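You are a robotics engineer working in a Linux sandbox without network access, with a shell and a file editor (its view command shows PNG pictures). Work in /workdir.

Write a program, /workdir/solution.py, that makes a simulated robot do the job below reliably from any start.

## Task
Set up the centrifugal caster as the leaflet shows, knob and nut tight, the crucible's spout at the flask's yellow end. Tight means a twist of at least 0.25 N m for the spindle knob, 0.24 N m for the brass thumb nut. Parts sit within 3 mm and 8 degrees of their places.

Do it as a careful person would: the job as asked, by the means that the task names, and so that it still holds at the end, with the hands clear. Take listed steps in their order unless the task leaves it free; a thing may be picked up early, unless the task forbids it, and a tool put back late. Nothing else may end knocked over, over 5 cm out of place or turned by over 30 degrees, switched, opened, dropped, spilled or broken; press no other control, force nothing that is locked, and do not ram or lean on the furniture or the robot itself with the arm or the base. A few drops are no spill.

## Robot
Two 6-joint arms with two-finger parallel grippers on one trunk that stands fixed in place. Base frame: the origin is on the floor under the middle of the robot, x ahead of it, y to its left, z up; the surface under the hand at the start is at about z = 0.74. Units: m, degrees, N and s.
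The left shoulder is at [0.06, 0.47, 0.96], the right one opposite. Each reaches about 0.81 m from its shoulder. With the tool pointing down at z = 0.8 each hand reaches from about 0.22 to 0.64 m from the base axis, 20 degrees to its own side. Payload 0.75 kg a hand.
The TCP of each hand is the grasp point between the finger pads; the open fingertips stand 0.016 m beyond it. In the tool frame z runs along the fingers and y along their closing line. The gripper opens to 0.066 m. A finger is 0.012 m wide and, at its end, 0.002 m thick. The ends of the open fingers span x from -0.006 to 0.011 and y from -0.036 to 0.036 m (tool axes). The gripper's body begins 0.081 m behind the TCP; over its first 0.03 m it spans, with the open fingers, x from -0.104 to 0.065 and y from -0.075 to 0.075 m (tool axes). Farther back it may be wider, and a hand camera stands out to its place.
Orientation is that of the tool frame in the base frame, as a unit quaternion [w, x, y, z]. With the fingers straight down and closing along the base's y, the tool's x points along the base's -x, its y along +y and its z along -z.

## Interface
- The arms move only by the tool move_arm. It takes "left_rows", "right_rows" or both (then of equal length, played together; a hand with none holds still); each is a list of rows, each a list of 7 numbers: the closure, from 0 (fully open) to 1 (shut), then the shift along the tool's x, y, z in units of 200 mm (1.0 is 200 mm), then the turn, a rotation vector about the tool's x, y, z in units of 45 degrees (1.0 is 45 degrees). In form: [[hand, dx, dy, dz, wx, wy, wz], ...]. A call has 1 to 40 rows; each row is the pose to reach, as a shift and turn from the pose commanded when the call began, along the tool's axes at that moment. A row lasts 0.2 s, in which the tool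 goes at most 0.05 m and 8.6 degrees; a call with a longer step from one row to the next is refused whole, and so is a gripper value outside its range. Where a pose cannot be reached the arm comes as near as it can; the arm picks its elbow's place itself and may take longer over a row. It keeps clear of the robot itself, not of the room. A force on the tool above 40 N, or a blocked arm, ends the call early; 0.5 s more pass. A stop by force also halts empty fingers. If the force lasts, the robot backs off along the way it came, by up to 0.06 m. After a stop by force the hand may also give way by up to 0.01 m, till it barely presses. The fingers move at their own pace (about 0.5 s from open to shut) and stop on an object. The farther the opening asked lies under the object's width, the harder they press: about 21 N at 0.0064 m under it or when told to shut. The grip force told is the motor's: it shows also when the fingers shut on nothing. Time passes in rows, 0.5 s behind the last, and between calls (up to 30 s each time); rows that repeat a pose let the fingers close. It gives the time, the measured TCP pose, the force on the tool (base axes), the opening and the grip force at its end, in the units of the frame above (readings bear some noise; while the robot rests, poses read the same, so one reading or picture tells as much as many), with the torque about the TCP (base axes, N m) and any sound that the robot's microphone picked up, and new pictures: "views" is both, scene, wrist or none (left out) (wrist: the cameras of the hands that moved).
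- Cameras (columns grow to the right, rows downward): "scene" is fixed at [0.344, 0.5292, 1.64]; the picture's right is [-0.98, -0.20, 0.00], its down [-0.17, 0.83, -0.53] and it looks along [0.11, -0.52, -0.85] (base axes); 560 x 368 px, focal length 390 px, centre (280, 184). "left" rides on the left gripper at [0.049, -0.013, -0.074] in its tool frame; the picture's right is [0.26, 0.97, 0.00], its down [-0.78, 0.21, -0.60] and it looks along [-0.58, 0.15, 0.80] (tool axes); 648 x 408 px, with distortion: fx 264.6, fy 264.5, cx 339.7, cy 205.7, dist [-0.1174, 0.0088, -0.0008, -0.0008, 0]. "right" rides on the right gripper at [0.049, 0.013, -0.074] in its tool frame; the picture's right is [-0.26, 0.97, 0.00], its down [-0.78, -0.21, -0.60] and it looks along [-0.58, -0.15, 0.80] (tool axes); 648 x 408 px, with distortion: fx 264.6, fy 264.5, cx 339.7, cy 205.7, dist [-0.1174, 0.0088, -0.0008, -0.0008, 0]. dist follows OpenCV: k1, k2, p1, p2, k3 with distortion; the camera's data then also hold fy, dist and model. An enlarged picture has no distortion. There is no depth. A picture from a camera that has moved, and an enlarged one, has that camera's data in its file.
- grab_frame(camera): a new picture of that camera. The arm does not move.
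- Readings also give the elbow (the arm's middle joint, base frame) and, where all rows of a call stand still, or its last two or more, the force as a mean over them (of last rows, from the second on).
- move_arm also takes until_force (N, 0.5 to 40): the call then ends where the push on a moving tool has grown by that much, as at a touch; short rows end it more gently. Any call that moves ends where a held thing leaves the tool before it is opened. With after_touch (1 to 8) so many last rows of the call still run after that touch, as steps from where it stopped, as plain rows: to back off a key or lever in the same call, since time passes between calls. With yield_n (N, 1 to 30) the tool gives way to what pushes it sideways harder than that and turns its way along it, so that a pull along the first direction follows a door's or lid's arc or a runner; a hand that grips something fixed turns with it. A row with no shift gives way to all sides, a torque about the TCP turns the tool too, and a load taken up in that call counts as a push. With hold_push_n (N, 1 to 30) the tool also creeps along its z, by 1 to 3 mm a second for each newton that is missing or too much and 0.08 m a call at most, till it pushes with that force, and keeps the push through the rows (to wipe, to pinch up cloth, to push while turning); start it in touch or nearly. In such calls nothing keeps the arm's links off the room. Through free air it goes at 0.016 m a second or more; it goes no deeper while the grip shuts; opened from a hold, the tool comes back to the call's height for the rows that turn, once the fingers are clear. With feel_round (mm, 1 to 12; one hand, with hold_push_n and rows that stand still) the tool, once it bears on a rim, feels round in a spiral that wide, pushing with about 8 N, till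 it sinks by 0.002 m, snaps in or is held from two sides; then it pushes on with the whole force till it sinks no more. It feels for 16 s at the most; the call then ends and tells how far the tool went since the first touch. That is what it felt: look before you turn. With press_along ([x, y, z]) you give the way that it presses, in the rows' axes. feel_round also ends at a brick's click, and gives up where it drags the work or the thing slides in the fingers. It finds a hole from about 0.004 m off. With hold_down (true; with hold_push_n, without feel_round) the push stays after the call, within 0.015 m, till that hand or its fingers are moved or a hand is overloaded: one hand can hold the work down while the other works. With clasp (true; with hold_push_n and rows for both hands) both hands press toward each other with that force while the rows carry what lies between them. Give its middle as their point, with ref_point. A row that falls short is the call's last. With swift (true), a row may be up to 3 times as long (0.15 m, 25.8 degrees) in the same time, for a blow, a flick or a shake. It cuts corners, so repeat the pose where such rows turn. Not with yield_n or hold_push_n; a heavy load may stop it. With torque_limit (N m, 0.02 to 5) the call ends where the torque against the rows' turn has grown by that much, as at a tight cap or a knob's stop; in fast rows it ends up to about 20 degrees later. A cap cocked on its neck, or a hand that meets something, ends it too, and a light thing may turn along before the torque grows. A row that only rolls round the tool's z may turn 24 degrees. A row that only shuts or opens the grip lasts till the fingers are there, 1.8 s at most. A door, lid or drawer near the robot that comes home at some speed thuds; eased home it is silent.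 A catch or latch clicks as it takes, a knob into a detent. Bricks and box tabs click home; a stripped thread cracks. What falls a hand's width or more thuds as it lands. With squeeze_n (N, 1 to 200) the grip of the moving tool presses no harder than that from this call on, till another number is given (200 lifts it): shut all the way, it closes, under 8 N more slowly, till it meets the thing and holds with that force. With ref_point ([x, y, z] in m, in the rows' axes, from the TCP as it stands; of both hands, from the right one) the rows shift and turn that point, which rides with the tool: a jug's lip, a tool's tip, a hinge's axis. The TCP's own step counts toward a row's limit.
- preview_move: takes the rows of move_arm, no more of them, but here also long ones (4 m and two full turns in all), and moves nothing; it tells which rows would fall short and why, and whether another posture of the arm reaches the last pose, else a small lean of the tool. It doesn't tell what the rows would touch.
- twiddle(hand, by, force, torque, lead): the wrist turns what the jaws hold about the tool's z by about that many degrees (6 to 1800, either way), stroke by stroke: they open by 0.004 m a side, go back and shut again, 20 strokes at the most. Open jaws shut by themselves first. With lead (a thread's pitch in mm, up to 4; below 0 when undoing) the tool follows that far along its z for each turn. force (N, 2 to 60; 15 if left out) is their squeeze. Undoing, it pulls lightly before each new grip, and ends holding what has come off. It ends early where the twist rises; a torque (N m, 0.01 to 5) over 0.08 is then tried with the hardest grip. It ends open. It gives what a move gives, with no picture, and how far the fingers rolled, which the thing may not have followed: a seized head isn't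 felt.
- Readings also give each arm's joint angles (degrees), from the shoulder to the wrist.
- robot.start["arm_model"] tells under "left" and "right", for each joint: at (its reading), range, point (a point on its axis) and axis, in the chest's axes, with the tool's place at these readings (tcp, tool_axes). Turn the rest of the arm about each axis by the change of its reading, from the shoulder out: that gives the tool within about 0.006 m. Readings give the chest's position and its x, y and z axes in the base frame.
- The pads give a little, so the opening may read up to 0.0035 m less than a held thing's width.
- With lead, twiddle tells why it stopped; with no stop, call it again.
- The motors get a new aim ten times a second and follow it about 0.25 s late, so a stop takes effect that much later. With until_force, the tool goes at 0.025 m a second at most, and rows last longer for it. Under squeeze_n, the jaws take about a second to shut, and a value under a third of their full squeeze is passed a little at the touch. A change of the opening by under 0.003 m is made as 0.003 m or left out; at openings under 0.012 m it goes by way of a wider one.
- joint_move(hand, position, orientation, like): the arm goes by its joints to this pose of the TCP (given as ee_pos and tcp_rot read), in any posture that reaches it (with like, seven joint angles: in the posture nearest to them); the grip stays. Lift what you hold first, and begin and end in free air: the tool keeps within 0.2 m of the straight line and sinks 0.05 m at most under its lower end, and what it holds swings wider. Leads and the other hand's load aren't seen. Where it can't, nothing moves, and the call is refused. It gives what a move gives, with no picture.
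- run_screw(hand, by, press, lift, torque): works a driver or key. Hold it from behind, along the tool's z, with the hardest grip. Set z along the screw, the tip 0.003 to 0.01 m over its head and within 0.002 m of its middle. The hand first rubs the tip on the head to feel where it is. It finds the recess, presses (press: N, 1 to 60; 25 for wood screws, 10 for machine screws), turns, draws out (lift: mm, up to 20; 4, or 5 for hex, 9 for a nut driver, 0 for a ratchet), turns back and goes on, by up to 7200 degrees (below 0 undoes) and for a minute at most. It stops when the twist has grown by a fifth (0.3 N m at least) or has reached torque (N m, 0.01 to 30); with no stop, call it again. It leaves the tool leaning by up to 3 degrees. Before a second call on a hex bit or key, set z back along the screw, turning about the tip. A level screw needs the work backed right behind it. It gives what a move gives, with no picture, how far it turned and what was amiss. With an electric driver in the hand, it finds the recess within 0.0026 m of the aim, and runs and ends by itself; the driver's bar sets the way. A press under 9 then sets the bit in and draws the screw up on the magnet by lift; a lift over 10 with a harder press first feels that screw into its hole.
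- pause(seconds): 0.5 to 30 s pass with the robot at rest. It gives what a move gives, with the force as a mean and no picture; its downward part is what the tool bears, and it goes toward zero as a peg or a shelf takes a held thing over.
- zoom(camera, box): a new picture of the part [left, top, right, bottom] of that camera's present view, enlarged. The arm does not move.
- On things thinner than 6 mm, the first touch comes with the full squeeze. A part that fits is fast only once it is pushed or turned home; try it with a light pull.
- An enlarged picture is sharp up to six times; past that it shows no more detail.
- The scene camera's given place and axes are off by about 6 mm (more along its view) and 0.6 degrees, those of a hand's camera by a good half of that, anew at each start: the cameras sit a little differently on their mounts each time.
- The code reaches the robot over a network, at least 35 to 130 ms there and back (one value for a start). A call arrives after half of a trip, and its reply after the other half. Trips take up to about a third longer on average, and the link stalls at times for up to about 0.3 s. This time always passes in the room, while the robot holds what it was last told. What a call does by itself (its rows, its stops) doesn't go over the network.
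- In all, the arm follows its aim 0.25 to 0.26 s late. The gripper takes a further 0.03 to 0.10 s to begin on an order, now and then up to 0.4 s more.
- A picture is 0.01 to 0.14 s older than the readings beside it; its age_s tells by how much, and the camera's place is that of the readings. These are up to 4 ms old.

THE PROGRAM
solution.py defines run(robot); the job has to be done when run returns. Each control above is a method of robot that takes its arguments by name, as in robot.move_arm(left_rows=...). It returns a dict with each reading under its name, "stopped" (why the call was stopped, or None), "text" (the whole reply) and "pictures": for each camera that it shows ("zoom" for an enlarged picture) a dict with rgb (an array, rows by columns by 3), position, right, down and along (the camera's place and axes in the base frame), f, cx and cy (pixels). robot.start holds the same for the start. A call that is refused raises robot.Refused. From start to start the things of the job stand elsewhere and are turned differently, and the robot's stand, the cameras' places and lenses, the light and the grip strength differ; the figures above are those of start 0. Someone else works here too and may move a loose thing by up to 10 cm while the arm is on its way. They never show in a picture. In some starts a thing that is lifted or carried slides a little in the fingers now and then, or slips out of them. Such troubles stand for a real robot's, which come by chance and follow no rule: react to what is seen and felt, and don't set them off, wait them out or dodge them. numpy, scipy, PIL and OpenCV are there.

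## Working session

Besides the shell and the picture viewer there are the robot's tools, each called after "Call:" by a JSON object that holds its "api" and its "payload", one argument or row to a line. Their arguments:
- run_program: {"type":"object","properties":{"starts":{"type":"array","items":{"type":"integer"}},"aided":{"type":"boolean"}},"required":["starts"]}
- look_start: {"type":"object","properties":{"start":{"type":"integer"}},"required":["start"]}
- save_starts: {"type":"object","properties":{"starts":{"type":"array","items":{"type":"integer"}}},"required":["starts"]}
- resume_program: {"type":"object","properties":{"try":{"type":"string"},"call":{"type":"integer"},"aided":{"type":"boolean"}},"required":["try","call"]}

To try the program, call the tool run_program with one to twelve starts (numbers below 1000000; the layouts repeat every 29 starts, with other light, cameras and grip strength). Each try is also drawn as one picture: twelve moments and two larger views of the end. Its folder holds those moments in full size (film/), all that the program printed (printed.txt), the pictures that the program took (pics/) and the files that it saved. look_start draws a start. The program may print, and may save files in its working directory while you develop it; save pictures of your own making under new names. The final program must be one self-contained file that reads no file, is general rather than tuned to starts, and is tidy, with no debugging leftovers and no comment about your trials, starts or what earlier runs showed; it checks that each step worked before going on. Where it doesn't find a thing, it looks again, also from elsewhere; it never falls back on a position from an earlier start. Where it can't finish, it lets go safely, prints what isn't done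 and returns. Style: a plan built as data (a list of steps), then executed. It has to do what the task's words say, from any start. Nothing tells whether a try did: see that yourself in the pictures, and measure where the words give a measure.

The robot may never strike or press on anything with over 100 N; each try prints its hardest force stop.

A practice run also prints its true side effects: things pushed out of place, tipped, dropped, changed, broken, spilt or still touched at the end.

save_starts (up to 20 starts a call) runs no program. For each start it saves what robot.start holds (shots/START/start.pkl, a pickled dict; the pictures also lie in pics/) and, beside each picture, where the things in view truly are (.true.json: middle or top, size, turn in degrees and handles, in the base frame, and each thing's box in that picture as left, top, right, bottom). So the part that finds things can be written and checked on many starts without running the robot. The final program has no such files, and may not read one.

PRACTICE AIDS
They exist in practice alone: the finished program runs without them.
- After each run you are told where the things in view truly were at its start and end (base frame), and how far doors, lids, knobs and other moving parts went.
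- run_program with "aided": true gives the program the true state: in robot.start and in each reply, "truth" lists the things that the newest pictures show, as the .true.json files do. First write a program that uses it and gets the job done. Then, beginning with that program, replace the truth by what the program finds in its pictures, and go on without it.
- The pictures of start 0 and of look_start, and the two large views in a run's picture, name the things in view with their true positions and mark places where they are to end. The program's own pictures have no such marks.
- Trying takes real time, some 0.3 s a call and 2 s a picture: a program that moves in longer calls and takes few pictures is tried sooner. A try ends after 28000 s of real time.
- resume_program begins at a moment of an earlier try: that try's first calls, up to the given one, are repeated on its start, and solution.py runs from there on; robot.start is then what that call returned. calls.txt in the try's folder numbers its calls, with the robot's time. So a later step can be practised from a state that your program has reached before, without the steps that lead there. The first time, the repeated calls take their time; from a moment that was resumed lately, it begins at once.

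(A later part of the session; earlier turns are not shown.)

Call:
{"api": "run_program", "payload": {
  "starts": [29,32,7,12],
  "aided": true
}}

```text
start 29: the program ran to its end; ended at 354 s after 244 calls; force stops 0; side effects: none; picture: runs/045_start29/film.png
truly, at the start (base frame, m): caster arm middle [0.359, 0.116, 0.773], turned -87.0 degrees; spindle collar middle [0.604, 0.298, 0.745], turned -92.0 degrees; large counterweight middle [0.46, 0.178, 0.746], turned 74.0 degrees; large counterweight middle [0.675, 0.251, 0.746], turned 68.0 degrees; small counterweight middle [0.518, 0.269, 0.746], turned 152.0 degrees; crucible carriage middle [0.369, -0.235, 0.748], turned 160.0 degrees; crucible middle [0.459, -0.217, 0.758], turned 124.0 degrees; flask cradle middle [0.518, -0.313, 0.752], turned 103.0 degrees; plaster flask middle [0.684, -0.201, 0.771], turned -126.0 degrees; spindle knob middle [0.515, 0.348, 0.75], turned 70.0 degrees; brass thumb nut middle [0.446, 0.288, 0.747], turned -137.0 degrees; pink wax ring middle [0.4, -0.415, 0.765], turned 0.0 degrees; pink wax ring middle [0.45, -0.415, 0.765], turned 0.0 degrees; pink wax ring middle [0.5, -0.415, 0.765], turned 0.0 degrees; green wax ring middle [0.4, -0.465, 0.764], turned 0.0 degrees; blue wax ring middle [0.45, -0.465, 0.764], turned 0.0 degrees
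truly, at the end (base frame, m): caster arm middle [0.386, 0.12, 0.773], turned 104.0 degrees; spindle collar middle [0.604, 0.298, 0.745], turned -92.0 degrees; large counterweight middle [0.46, 0.178, 0.746], turned 74.0 degrees; large counterweight middle [0.676, 0.25, 0.746], turned 67.0 degrees; small counterweight middle [0.509, 0.258, 0.746], turned 119.0 degrees; crucible carriage middle [0.369, -0.235, 0.748], turned 160.0 degrees; crucible middle [0.39, -0.134, 0.758], turned 90.0 degrees; flask cradle middle [0.47, -0.091, 0.752], turned 0.0 degrees; plaster flask middle [0.684, -0.201, 0.771], turned -126.0 degrees; spindle knob middle [0.591, 0.382, 0.75], turned 135.0 degrees; brass thumb nut middle [0.446, 0.288, 0.747], turned -137.0 degrees; pink wax ring middle [0.4, -0.415, 0.765], turned 0.0 degrees; green wax ring middle [0.4, -0.465, 0.764], turned 0.0 degrees; pink wax ring middle [0.4, -0.515, 0.765], turned 0.0 degrees; pink wax ring middle [0.45, -0.415, 0.765], turned 0.0 degrees; blue wax ring middle [0.45, -0.465, 0.764], turned 0.0 degrees
[62] propped cradle on base
[68] found cradle tilt 13 true [[0.508, -0.039, 0.759] y53.0 t13 z[0.74, 0.779]]
[85] laid flat
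[102] propped crucible on carriage
[111] found crucible tilt 20 true [[0.408, -0.197, 0.766] y20.0 t21 z[0.737, 0.796]]
[129] laid flat
[133] prop small weight failed: the small weight is not where it was
[138] found small weight tilt 0 true [[0.494, 0.223, 0.746] y155.0 t0 z[0.74, 0.752]]
[156] laid flat
[172] propped knob on large weight
[185] found knob tilt 14 true [[0.653, 0.283, 0.753] y105.0 t14 z[0.736, 0.769]]
[203] laid flat
[219] propped arm on large weight
[226] found arm tilt 0 true [[0.559, 0.199, 0.785] y-167.0 t0 z[0.752, 0.818]]
[244] laid flat
calls 244 real 521

start 32: the program ran to its end; ended at 601 s after 396 calls; force stops 0; side effects: none; picture: runs/045_start32/film.png
truly, at the start (base frame, m): caster arm middle [0.34, -0.01, 0.773], turned -89.0 degrees; spindle collar middle [0.346, 0.231, 0.745], turned 115.0 degrees; large counterweight middle [0.654, 0.14, 0.746], turned -96.0 degrees; large counterweight middle [0.474, 0.161, 0.746], turned 143.0 degrees; small counterweight middle [0.576, 0.281, 0.746], turned 9.0 degrees; crucible carriage middle [0.573, -0.195, 0.748], turned 32.0 degrees; crucible middle [0.365, -0.325, 0.758], turned 0.0 degrees; flask cradle middle [0.512, -0.379, 0.752], turned 63.0 degrees; plaster flask middle [0.471, -0.182, 0.771], turned -100.0 degrees; spindle knob middle [0.395, 0.298, 0.75], turned -69.0 degrees; brass thumb nut middle [0.322, 0.324, 0.747], turned 12.0 degrees; flask rest middle [0.471, -0.181, 0.746], turned -100.0 degrees
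truly, at the end (base frame, m): caster arm middle [0.384, -0.054, 0.773], turned -105.0 degrees; spindle collar middle [0.346, 0.231, 0.745], turned 115.0 degrees; large counterweight middle [0.655, 0.14, 0.746], turned -96.0 degrees; large counterweight middle [0.474, 0.161, 0.746], turned 143.0 degrees; small counterweight middle [0.606, 0.212, 0.746], turned 99.0 degrees; crucible carriage middle [0.572, -0.194, 0.748], turned 30.0 degrees; crucible middle [0.394, -0.264, 0.758], turned 0.0 degrees; flask cradle middle [0.587, -0.316, 0.752], turned -62.0 degrees; plaster flask middle [0.471, -0.182, 0.771], turned -100.0 degrees; spindle knob middle [0.395, 0.298, 0.75], turned -69.0 degrees; brass thumb nut middle [0.508, 0.175, 0.75], turned 6.0 degrees; flask rest middle [0.471, -0.181, 0.746], turned -100.0 degrees; pink wax ring middle [0.45, -0.465, 0.765], turned 0.0 degrees; pink wax ring middle [0.5, -0.465, 0.765], turned 0.0 degrees; green wax ring middle [0.55, -0.465, 0.764], turned 0.0 degrees
[65] propped cradle on carriage
[71] found cradle tilt 26 true [[0.626, -0.182, 0.76] y31.0 t26 z[0.74, 0.78]]
[89] laid flat
[106] propped crucible on carriage
[124] found crucible tilt 27 true [[0.585, -0.241, 0.765] y36.0 t30 z[0.74, 0.79]]
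[132] the crucible is not where it was
[154] tip crucible on its right side
[183] found crucible tilt 0 true [[0.447, -0.272, 0.758] y51.0 t0 z[0.74, 0.776]]
[188] the crucible is not where it was
[197] found crucible tilt 0 true [[0.365, -0.265, 0.758] y52.0 t0 z[0.74, 0.776]]
[215] laid flat
[233] propped small weight on large weight
[240] found small weight tilt 26 true [[0.616, 0.14, 0.753] y41.0 t22 z[0.737, 0.769]]
[262] laid flat
[278] propped nut on large weight
[360] NOT SEEN nut
[371] prop arm failed: the left arm stopped: stopped in row 5 (left hand): the held thing left the tool; the commanded pose is now the measured one
[378] found arm tilt 0 true [[0.341, -0.009, 0.773] y-88.0 t0 z[0.74, 0.806]]
[396] laid flat
calls 396 real 847

start 7: the program ran to its end; ended at 479 s after 315 calls; force stops 0; side effects: none; picture: runs/045_start7/film.png
truly, at the start (base frame, m): caster arm middle [0.305, 0.093, 0.773], turned -89.0 degrees; spindle collar middle [0.363, 0.173, 0.745], turned -86.0 degrees; large counterweight middle [0.561, 0.409, 0.746], turned 46.0 degrees; large counterweight middle [0.589, 0.289, 0.746], turned 45.0 degrees; small counterweight middle [0.394, 0.264, 0.746], turned -91.0 degrees; crucible carriage middle [0.332, -0.126, 0.748], turned 156.0 degrees; crucible middle [0.315, -0.283, 0.758], turned 144.0 degrees; flask cradle middle [0.392, -0.035, 0.752], turned -87.0 degrees; plaster flask middle [0.613, -0.131, 0.771], turned -61.0 degrees; spindle knob middle [0.472, 0.38, 0.75], turned 97.0 degrees; brass thumb nut middle [0.314, 0.369, 0.747], turned -114.0 degrees; flask rest middle [0.613, -0.13, 0.746], turned -61.0 degrees; pink wax ring middle [0.35, -0.365, 0.765], turned 0.0 degrees; pink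 wax ring middle [0.4, -0.365, 0.765], turned 0.0 degrees; green wax ring middle [0.35, -0.415, 0.764], turned 0.0 degrees; blue wax ring middle [0.4, -0.415, 0.764], turned 0.0 degrees
truly, at the end (base frame, m): caster arm middle [0.332, 0.164, 0.773], turned 90.0 degrees; spindle collar middle [0.391, 0.224, 0.745], turned -96.0 degrees; large counterweight middle [0.561, 0.409, 0.746], turned 46.0 degrees; large counterweight middle [0.589, 0.289, 0.746], turned 45.0 degrees; small counterweight middle [0.429, 0.3, 0.746], turned -126.0 degrees; crucible carriage middle [0.332, -0.126, 0.748], turned 157.0 degrees; crucible middle [0.391, -0.041, 0.758], turned 91.0 degrees; flask cradle middle [0.412, -0.198, 0.752], turned -120.0 degrees; plaster flask middle [0.613, -0.131, 0.771], turned -61.0 degrees; spindle knob middle [0.472, 0.38, 0.75], turned 97.0 degrees; green wax ring middle [0.35, -0.415, 0.764], turned 0.0 degrees; pink wax ring middle [0.35, -0.465, 0.765], turned 0.0 degrees; pink wax ring middle [0.35, -0.365, 0.765], turned 0.0 degrees; blue wax ring middle [0.4, -0.415, 0.764], turned 0.0 degrees; green wax ring middle [0.4, -0.465, 0.764], turned 0.0 degrees; pink wax ring middle [0.4, -0.365, 0.765], turned 0.0 degrees
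[71] propped cradle on carriage
[77] found cradle tilt 19 true [[0.39, -0.126, 0.762] y-124.0 t19 z[0.74, 0.784]]
[83] the cradle is not where it was
[88] tip cradle on its side
[114] found cradle tilt 0 true [[0.395, -0.196, 0.752] y-180.0 t0 z[0.74, 0.765]]
[132] laid flat
[150] propped crucible on carriage
[160] found crucible tilt 17 true [[0.307, -0.177, 0.765] y-83.0 t18 z[0.736, 0.794]]
[178] laid flat
[195] propped small weight on large weight
[202] found small weight tilt 22 true [[0.624, 0.303, 0.753] y-29.0 t23 z[0.737, 0.769]]
[222] laid flat
[235] prop collar failed: the left arm stopped: stopped in row 9 (left hand): the held thing left the tool; the commanded pose is now the measured one
[243] found collar tilt 0 true [[0.485, 0.3, 0.745] y-76.0 t0 z[0.74, 0.75]]
[262] laid flat
[278] propped arm on large weight
[282] found arm tilt 0 true [[0.663, 0.39, 0.781] y-127.0 t3 z[0.74, 0.821]]
[315] laid flat
calls 315 real 679

start 12: the program ran to its end; ended at 380 s after 263 calls; force stops 3, the hardest at 40 N; side effects: none; picture: runs/045_start12/film.png
truly, at the start (base frame, m): caster arm middle [0.28, 0.078, 0.773], turned -92.0 degrees; spindle collar middle [0.383, 0.184, 0.745], turned -31.0 degrees; large counterweight middle [0.369, 0.303, 0.746], turned -43.0 degrees; large counterweight middle [0.567, 0.249, 0.746], turned 110.0 degrees; small counterweight middle [0.6, 0.16, 0.746], turned 140.0 degrees; crucible carriage middle [0.559, -0.095, 0.748], turned -94.0 degrees; crucible middle [0.342, -0.152, 0.758], turned -128.0 degrees; flask cradle middle [0.479, -0.308, 0.752], turned -176.0 degrees; plaster flask middle [0.442, -0.158, 0.771], turned -94.0 degrees; spindle knob middle [0.496, 0.333, 0.75],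 turned -168.0 degrees; brass thumb nut middle [0.286, 0.292, 0.747], turned -150.0 degrees; flask rest middle [0.442, -0.157, 0.746], turned -94.0 degrees; pink wax ring middle [0.35, -0.415, 0.765], turned 0.0 degrees; pink wax ring middle [0.4, -0.415, 0.765], turned 0.0 degrees; pink wax ring middle [0.45, -0.415, 0.765], turned 0.0 degrees
truly, at the end (base frame, m): caster arm middle [0.462, 0.22, 0.784], turned -169.0 degrees; spindle collar middle [0.378, 0.339, 0.752], turned -6.0 degrees; large counterweight middle [0.369, 0.303, 0.746], turned -43.0 degrees; large counterweight middle [0.567, 0.249, 0.746], turned 110.0 degrees; small counterweight middle [0.44, 0.249, 0.746], turned 31.0 degrees; crucible carriage middle [0.559, -0.095, 0.748], turned -94.0 degrees; crucible middle [0.543, -0.223, 0.758], turned 30.0 degrees; flask cradle middle [0.375, -0.053, 0.752], turned -150.0 degrees; plaster flask middle [0.442, -0.158, 0.771], turned -94.0 degrees; spindle knob middle [0.496, 0.333, 0.75], turned -168.0 degrees; brass thumb nut middle [0.286, 0.292, 0.747], turned -150.0 degrees; pink wax ring middle [0.35, -0.415, 0.765], turned 0.0 degrees; green wax ring middle [0.35, -0.465, 0.764], turned 0.0 degrees; pink wax ring middle [0.35, -0.515, 0.765], turned 0.0 degrees; pink wax ring middle [0.4, -0.415, 0.765], turned 0.0 degrees; blue wax ring middle [0.4, -0.465, 0.764], turned 0.0 degrees
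[56] propped cradle on base
[61] found cradle tilt 15 true [[0.428, -0.046, 0.757] y-90.0 t15 z[0.74, 0.774]]
[78] laid flat
[95] propped crucible on carriage
[103] found crucible tilt 20 true [[0.51, -0.124, 0.768] y18.0 t19 z[0.74, 0.796]]
[122] laid flat
[140] propped small weight on large weight
[146] found small weight tilt 24 true [[0.406, 0.306, 0.753] y81.0 t24 z[0.738, 0.768]]
[164] laid flat
[180] propped collar on large weight
[190] found collar tilt 28 true [[0.378, 0.339, 0.752] y-6.0 t29 z[0.738, 0.766]]
[202] the left arm stopped: stopped in row 5 (left hand): the force on the tool passed its limit at 40 N (the readings are from after the stop); the commanded pose is now the measured one
[205] found collar tilt 28 true [[0.378, 0.339, 0.752] y-6.0 t29 z[0.738, 0.766]]
[217] the left arm stopped: stopped in row 5 (left hand): the force on the tool passed its limit at 40 N (the readings are from after the stop); the commanded pose is now the measured one
[220] found collar tilt 28 true [[0.378, 0.339, 0.752] y-6.0 t29 z[0.738, 0.766]]
[232] the left arm stopped: stopped in row 5 (left hand): the force on the tool passed its limit at 40 N (the readings are from after the stop); the commanded pose is now the measured one
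[254] propped arm on large weight
[263] found arm tilt 0 true [[0.462, 0.22, 0.784] y-169.0 t11 z[0.74, 0.828]]
  no pickup
calls 263 real 532
```

```bash
cd /workdir; ls; ls bak; wc -l src/*; cat dev/mk.sh; ls runs 2>/dev/null | tail -5
```

```text
bak
dev
pics
runs
shots
solution.py
src
start0
src_01
src_02
src_03
src_04
src_05
src_06
src_07
src_08
src_09
src_10
src_11
    99 src/a_geom.py
   131 src/b_shape.py
   152 src/c_parts.py
   179 src/d_fit.py
   369 src/e_hand.py
   154 src/f_find.py
   343 src/g_place.py
   231 src/h_grasp.py
   383 src/i_skills.py
   250 src/j_plan.py
  2291 total
#!/bin/bash
cd /workdir
if [ -z "$1" ]; then cat src/*.py > solution.py; else cat src/*.py dev/rec.py "$@" > solution.py; fi
python3 -c "exec(open('solution.py').read())"
044_start7
045_start12
045_start29
045_start32
045_start7
```

```bash
cd /workdir; cp -r src bak/src_12; cat src/h_grasp.py
```

```text
# ------------------------------------------------------------------ choosing grasps

# Where the fingers take a part, in its own frame (mm, degrees): the place of the pads, the headings that
# they may lean toward, the part's width there, the least height of a fingertip, the opening to come with,
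# the cants to choose from, and a cost.
Pinch = namedtuple("Pinch", "at headings width tip opening cants cost")
LEVEL, CANTED = (0,), (0, -7, 7)
PINCHES = {
    "arm": [Pinch((24, 0, 0), (0, 180), 40, 1, 54, (0, -4, 4, -8, 8), 0)],
    "collar": [Pinch((0, 0, 0), (0,), 32, 1.5, 52, LEVEL, 0)],
    "knob": [Pinch((0, 0, 0), (22.5,), 41, 5, 58, LEVEL, 0)],
    "large weight": [Pinch((0, 0, 0), (0,), 52, 1.5, 66, LEVEL, 0)],
    "small weight": [Pinch((0, 0, 0), (0,), 40, 1.5, 58, LEVEL, 0)],
    "nut": [Pinch((0, 0, 0), (15,), 30.5, 3, 48, LEVEL, 0)],
    "carriage": [Pinch((0, 0, 0), (0,), 49.6, 2, 66, CANTED, 0), Pinch((29.6, 0, 0), (90, -90), 4.3, 10, 15, LEVEL, 1.5)],
    "cradle": [Pinch((0, 0, 0), (0,), 56, 5, 66, CANTED, 0), Pinch((0, 14, 0), (90, -90), 40, 2, 50, LEVEL, 0.5)],
    "crucible": [Pinch((2, 0, 20), (0, 180), 38, 12, 56, CANTED, 0)]
    + [Pinch((0.6, 14.5 * side, 17), (-90 * side,), 52.6, 11, 66, LEVEL, 2) for side in (-1, 1)],
    "flask": [Pinch((0, 0, 22), (0, 180), 50, 8, 66, (0, -8, 8, -16, 16, -22, 22), 0)],
}
PINCHES.update({name: [Pinch(apply(lying(fall), np.array(fall.at) * MM) / MM, (0, 180), fall.width, 3,
                             min(66, fall.width + 18), LEVEL, 0)] for name, fall in FALLS.items()})
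# For sliding alone: the arm by its end plate or its rod, a disc with the shut fingertips in its hole.
DRAGS = {name: [Pinch((0.8, 0, 0), (0,), 0, KINDS[name].shape.corners[:, 2].max() / MM - 3.5, 0, CANTED, 2)]
         for name in ("collar", "knob", "large weight", "small weight", "nut")}
DRAGS["arm"] = [Pinch((179.5, 0, 0), (90, -90), 5, 22, 24, LEVEL, 2),
                Pinch((-120, 0, 0), (0, 90, 180, -90), 8, 20, 26, LEVEL, 2)]
PAD = np.array([3.5, 0, 10]) * MM
TO_EDGE = 0.275  # from the caster's spindle to the front of the bench that it is bolted to
LEANS = np.arange(-24, 49, 4) * DEG
Grasp = namedtuple("Grasp", "G width opening cost slant")
Move = namedtuple("Move", "cost hand grasp goal")
NO_MOVE = Move(np.inf, None, None, None)


def grasp_for(pinch, heading, lean, cant=0.0):
    """G is the tool's pose in the part's frame."""
    R = tool_turn(heading, lean, cant)
    tips = oblong(-1.3, 8.7, -pinch.opening / 2, pinch.opening / 2, 15) @ R.T
    at = np.maximum(pinch.at - R @ PAD / MM, (-np.inf, -np.inf, pinch.tip - tips[:, 2].min()))
    cost = pinch.cost + ((lean / DEG - 10) / 30) ** 2 + 1.5 * (cant / DEG / max(*pinch.cants, 1)) ** 2
    return Grasp(pose(at * MM, R), pinch.width * MM, pinch.opening * MM, cost, 0.0)


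@lru_cache(None)
def grasps(name, sliding):
    def clear(grasp):
        skin, jaws = apply(inv(grasp.G), shape.skin), jaws_shape(round(release_opening(grasp) / MM))
        return min(GRIPPER.distance(skin), shape.distance(apply(grasp.G, GRIPPER.skin))) > 4 * MM \
            and (jaws.distance(skin) > MM or not grasp.width)

    shape, pinches = KINDS[name].shape, PINCHES[name] + DRAGS.get(name, []) * sliding
    return list(filter(clear, (grasp_for(pinch, heading * DEG, lean, cant * DEG) for pinch in pinches
                               for heading, lean, cant in product(pinch.headings, LEANS, pinch.cants)
                               if pinch.width or lean > 22 * DEG)))


def release_opening(grasp):
    return min(grasp.opening, grasp.width + 0.01)


def backed(T, grasp, height):
    """The tool's pose at this height on its way to a part at T: straight down, or slanting under the arm."""
    tool = T @ grasp.G
    return pose(height * UP + min(height, 0.06) * grasp.slant * unit(tool[:3, 0] * (1, 1, 0))) @ tool


def strain_at(hand, grasp, T, lift=0.04, load=0.0, taking=False):
    """The strain with a part at T and above it. The heavy arm may be tipped a little on its way onto the spindle."""
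    on_bench = T[2, 3] < BENCH + 0.03
    for angle in np.arange(0, -13, -2.5) if load > HEAVY and not (taking or on_bench) else (0,):
        tool = hand.tipped(T @ grasp.G, T[:3, 3], angle * DEG) if angle else T @ grasp.G
        strain = hand.strain(tool, load, taking and on_bench)
        if strain < np.inf:
            strain = max(strain, hand.strain(raised(tool, lift), load))
        if strain < np.inf:
            break
    return strain - angle


def stances(hand, part, grasp, T, taking, lift=0.04, below=np.inf):
    """The poses like T in which the hand reaches the part with this grasp, by their cost."""
    count = min(part.kind.symmetry, 24)
    alike = [T @ pose(R=rz(2 * np.pi * k / count)) for k in range(count)]
    costs = [(strain_at(hand, grasp, A, lift, part.load, taking), A) for A in alike]
    return sorted((stance for stance in costs if stance[0] < below), key=itemgetter(0))


def crowding(place, hand, part, grasp, T, taking):
    """The cost of tight room and a blocked view on the way to a part at T; infinite where there is no way."""
    fingers, body, lifting = 1.0, 1.0, taking and T[2, 3] < BENCH + 0.03
    overlap = max(0, -place.gap_around(T, part.shape, part)) if lifting else 0
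    for height in (0.001 if taking else 0.004, *np.arange(0.02, max(0.07, BENCH + 0.13 - T[2, 3]), 0.02)):
        tool = backed(T, grasp, height)
        fingers, body = np.minimum((fingers, body), place.clearance(
            hand, tool, grasp.opening if taking else release_opening(grasp), part))
        if lifting and height > 0.01:
            fingers = min(fingers, place.gap_around(tool @ inv(grasp.G), part.shape, part) + overlap + 2 * MM)
        if fingers < 0.5 * MM or body < 3 * MM:
            return np.inf
    hidden = 0.0
    if place.rotor:
        on_arm, (x, y, z) = inv(place.rotor.T) @ T, 0.7 * part.shape.corners.max(0)
        eye = (on_arm @ grasp.G @ hand.mount)[:3, 3]
        hidden = place.rotor.shape.hides(eye, apply(on_arm, oblong(-x, x, -y, y, z)), 0).mean()
    return max(0, 2 - body / 0.008) ** 2 + max(0, 1.25 - fingers / 0.004) ** 2 + 6 * hidden ** 2


def roomiest(place, hand, part, grasp, options, taking):
    """Of these stances the cheapest: its cost, the part's pose and the grasp, made slanting or narrow if need be."""
    best = np.inf, None, grasp
    slants = (0, 0.6, 1.4) if taking and place.rotor else (0,)
    openings = [grasp.opening] + [release_opening(grasp)] * (taking and release_opening(grasp) < grasp.opening)
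    for (cost, T), slant, (narrow, opening) in product(options, slants, enumerate(openings)):
        if cost + slant + narrow < best[0]:
            varied = grasp._replace(slant=slant, opening=opening)
            cost += slant + narrow + crowding(place, hand, part, varied, T, taking)
            best = min(best, (cost, T, varied), key=itemgetter(0))
    return best


def moves(place, part, start, goal, lift=0.04):
    """The ways to take a part from `start` to `goal` in one grasp, cheapest first. Either may be None."""
    def estimates(hand, grasp):
        """Ever closer lower bounds of the cost, and with the last one the move."""
        cost = grasp.cost + place.misgrasps[part.name, hand, grasp.width]
        yield cost, None
        ends = [(0, None)] if goal is None else stances(hand, part, grasp, goal, False, lift)
        begins = ends and ([(0, None)] if start is None else stances(hand, part, grasp, start, True))
        yield cost + (0.5 * begins[0][0] + ends[0][0] if begins else np.inf), None
        putting, end, _ = (0, None, None) if goal is None else roomiest(place, hand, part, grasp, ends, False)
        yield cost + putting + 0.5 * begins[0][0], None
        taking, begin, grasp = (0, None, grasp) if start is None else roomiest(place, hand, part, grasp, begins, True)
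        alike = np.eye(4) if begin is None else inv(start) @ begin
        cost += putting + 0.5 * taking
        yield cost, Move(cost, hand, grasp._replace(G=alike @ grasp.G), None if goal is None else end @ inv(alike))

    queue = [(0, number, None, estimates(*choice))
             for number, choice in enumerate(product(place.hands, grasps(part.name, part.sliding)))]
    while queue and queue[0][0] < np.inf:
        _, number, move, further = heappop(queue)
        if move:
            yield move
        else:
            cost, move = next(further)
            heappush(queue, (cost, number, move, further))


def free_poses(place, part):
    """Poses on the open bench, clear of the things, the arm's place and the bench's edge, each with a cost."""
    taken = np.ones(GRID.shape[:2], np.uint8)
    for thing in [thing for thing in place.things() if thing is not part] + [Body("arm", place.base.T)]:
        cells = (apply(thing.T, thing.shape.corners)[:, 1::-1] - GRID[0, 0, ::-1]) / CELL
        cv2.fillConvexPoly(taken, cv2.convexHull(cells.astype(np.int32)), 0)
    room = cv2.distanceTransform(taken, cv2.DIST_L2, 5) * CELL
    x, y = place.base.T[:2, 3]
    room[(GRID[..., 0] < max(0.2, x - TO_EDGE + 0.01)) | (GRID[..., 0] > x + 0.07) | (abs(GRID[..., 1] - y) > 0.36)] = 0
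    yaws = np.arange(0, 2 * np.pi / part.kind.symmetry - 0.01, np.pi / (12 if part.name == "arm" else 6))
    poses = []
    for spot, yaw in product(GRID[::8, ::10][room[::8, ::10] > 0.03], yaws):
        T = pose((*spot, BENCH), rz(yaw))
        cells = ((apply(T, part.shape.skin)[:, :2] - GRID[0, 0]) / CELL).astype(int)
        least = room[tuple(np.clip(cells, 0, np.array(room.shape) - 1).T)].min()
        brink = max(0, x - TO_EDGE + 0.11 - spot[0])
        if least > 8 * MM and brink < 0.06:
            poses.append(((max(0, 0.04 - least) / 0.02) ** 2 + (brink / 0.03) ** 2 + 2 * norm(spot - part.T[:2, 3]), T))
    return poses


def best_move(place, part, start, goal, lift=0.04):
    return next(moves(place, part, start, goal, lift), NO_MOVE)


def pickups(place, part, most=24):
    return list(islice(moves(place, part, part.T, None), most))


def stopover(place, part, firsts, then=NO_MOVE, toward=None):
    """The best move, with one of the `firsts` grasps, to a free place: one where the move `then` can begin,
    or one that is nearer to the hand `toward`."""
    options = free_poses(place, part) if firsts else []
    if toward:
        options = [(cost + 20 * abs(norm(T[:2, 3] - toward.shoulder[:2]) - 0.45), T) for cost, T in options
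                   if norm((T - part.T)[:3, 3]) > 0.04]
    elif part.name == "flask" and place.rest:
        options = [(cost + 2, T) for cost, T in options]
        options += [(0, raised(place.rest.T @ pose(R=rz(a)), FLASK_ON_REST)) for a in (0, np.pi)]
    best = NO_MOVE
    for cost, T in sorted(options, key=itemgetter(0)):
        if then.hand and cost < best.cost:
            stands = stances(then.hand, part, then.grasp, T, True, below=best.cost - cost)
            cost += roomiest(place, then.hand, part, then.grasp, stands, True)[0]
        for taking, hand, grasp, _ in firsts:
            extra = cost + taking - firsts[0].cost
            if extra < best.cost:
                stands = [(strain, A) for strain, A in stances(hand, part, grasp, T, False, below=best.cost - extra)
                          if hand.gets_to(A @ grasp.G)]
                putting, end, _ = roomiest(place, hand, part, grasp, stands, False)
                best = min(best, Move(extra + putting - 0.3, hand, grasp, end), key=itemgetter(0))
    return best


def slide_for(place, part):
    """The move that slides a part over the bench toward the shoulder, away from the trunk and from other things."""
    def awkward(T):
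        at = apply(T, middle)
        reach = norm(at[:2] - hand.shoulder[:2])
        return max(reach, 0.5) + 2 * max(0, 0.29 - at[0]) - place.gap_around(T, part.shape, part)

    def clear(T):
        x, y, _ = T[:3, 3] - place.base.T[:3, 3]
        return (x > 0.06 - TO_EDGE or T[0, 3] > part.T[0, 3]) and (abs(y) < 0.3 or y * (T - part.T)[1, 3] < 0) \
            and place.gap_around(T, part.shape, part) > least \
            and strain_at(hand, grasp, T) + crowding(place, hand, part, grasp, T, False) < np.inf

    part.sliding, middle = True, np.array(PINCHES[part.name][0].at) * MM
    firsts, best = pickups(place, part), NO_MOVE
    part.sliding, least = False, min(8 * MM, place.gap_around(part.T, part.shape, part) - MM)
    for (cost, hand, grasp, _), way, spin in product(firsts[::6], np.arange(16) * np.pi / 8, (0, -2, 2, -4, 4)):
        pivot, last = (part.T @ grasp.G)[:3, 3], awkward(part.T)
        arm = (pivot - apply(part.T, middle)) * (1, 1, 0)
        trail = np.cross(arm, rz(way)[:, 0])[2] / (arm @ arm + 0.008) + spin * (norm(arm) < 0.05)
        for distance in np.arange(1, 10) * 0.012:
            T = pose(pivot + rz(way)[:, 0] * distance, rz(trail * distance)) @ pose(-pivot) @ part.T
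            if awkward(T) > last - 2 * MM or not clear(T):
                break
            last = awkward(T)
            best = min(best, Move(0.2 * cost + 0.1 * abs(spin) + 100 * last, hand, grasp, T), key=itemgetter(0))
    return best
```

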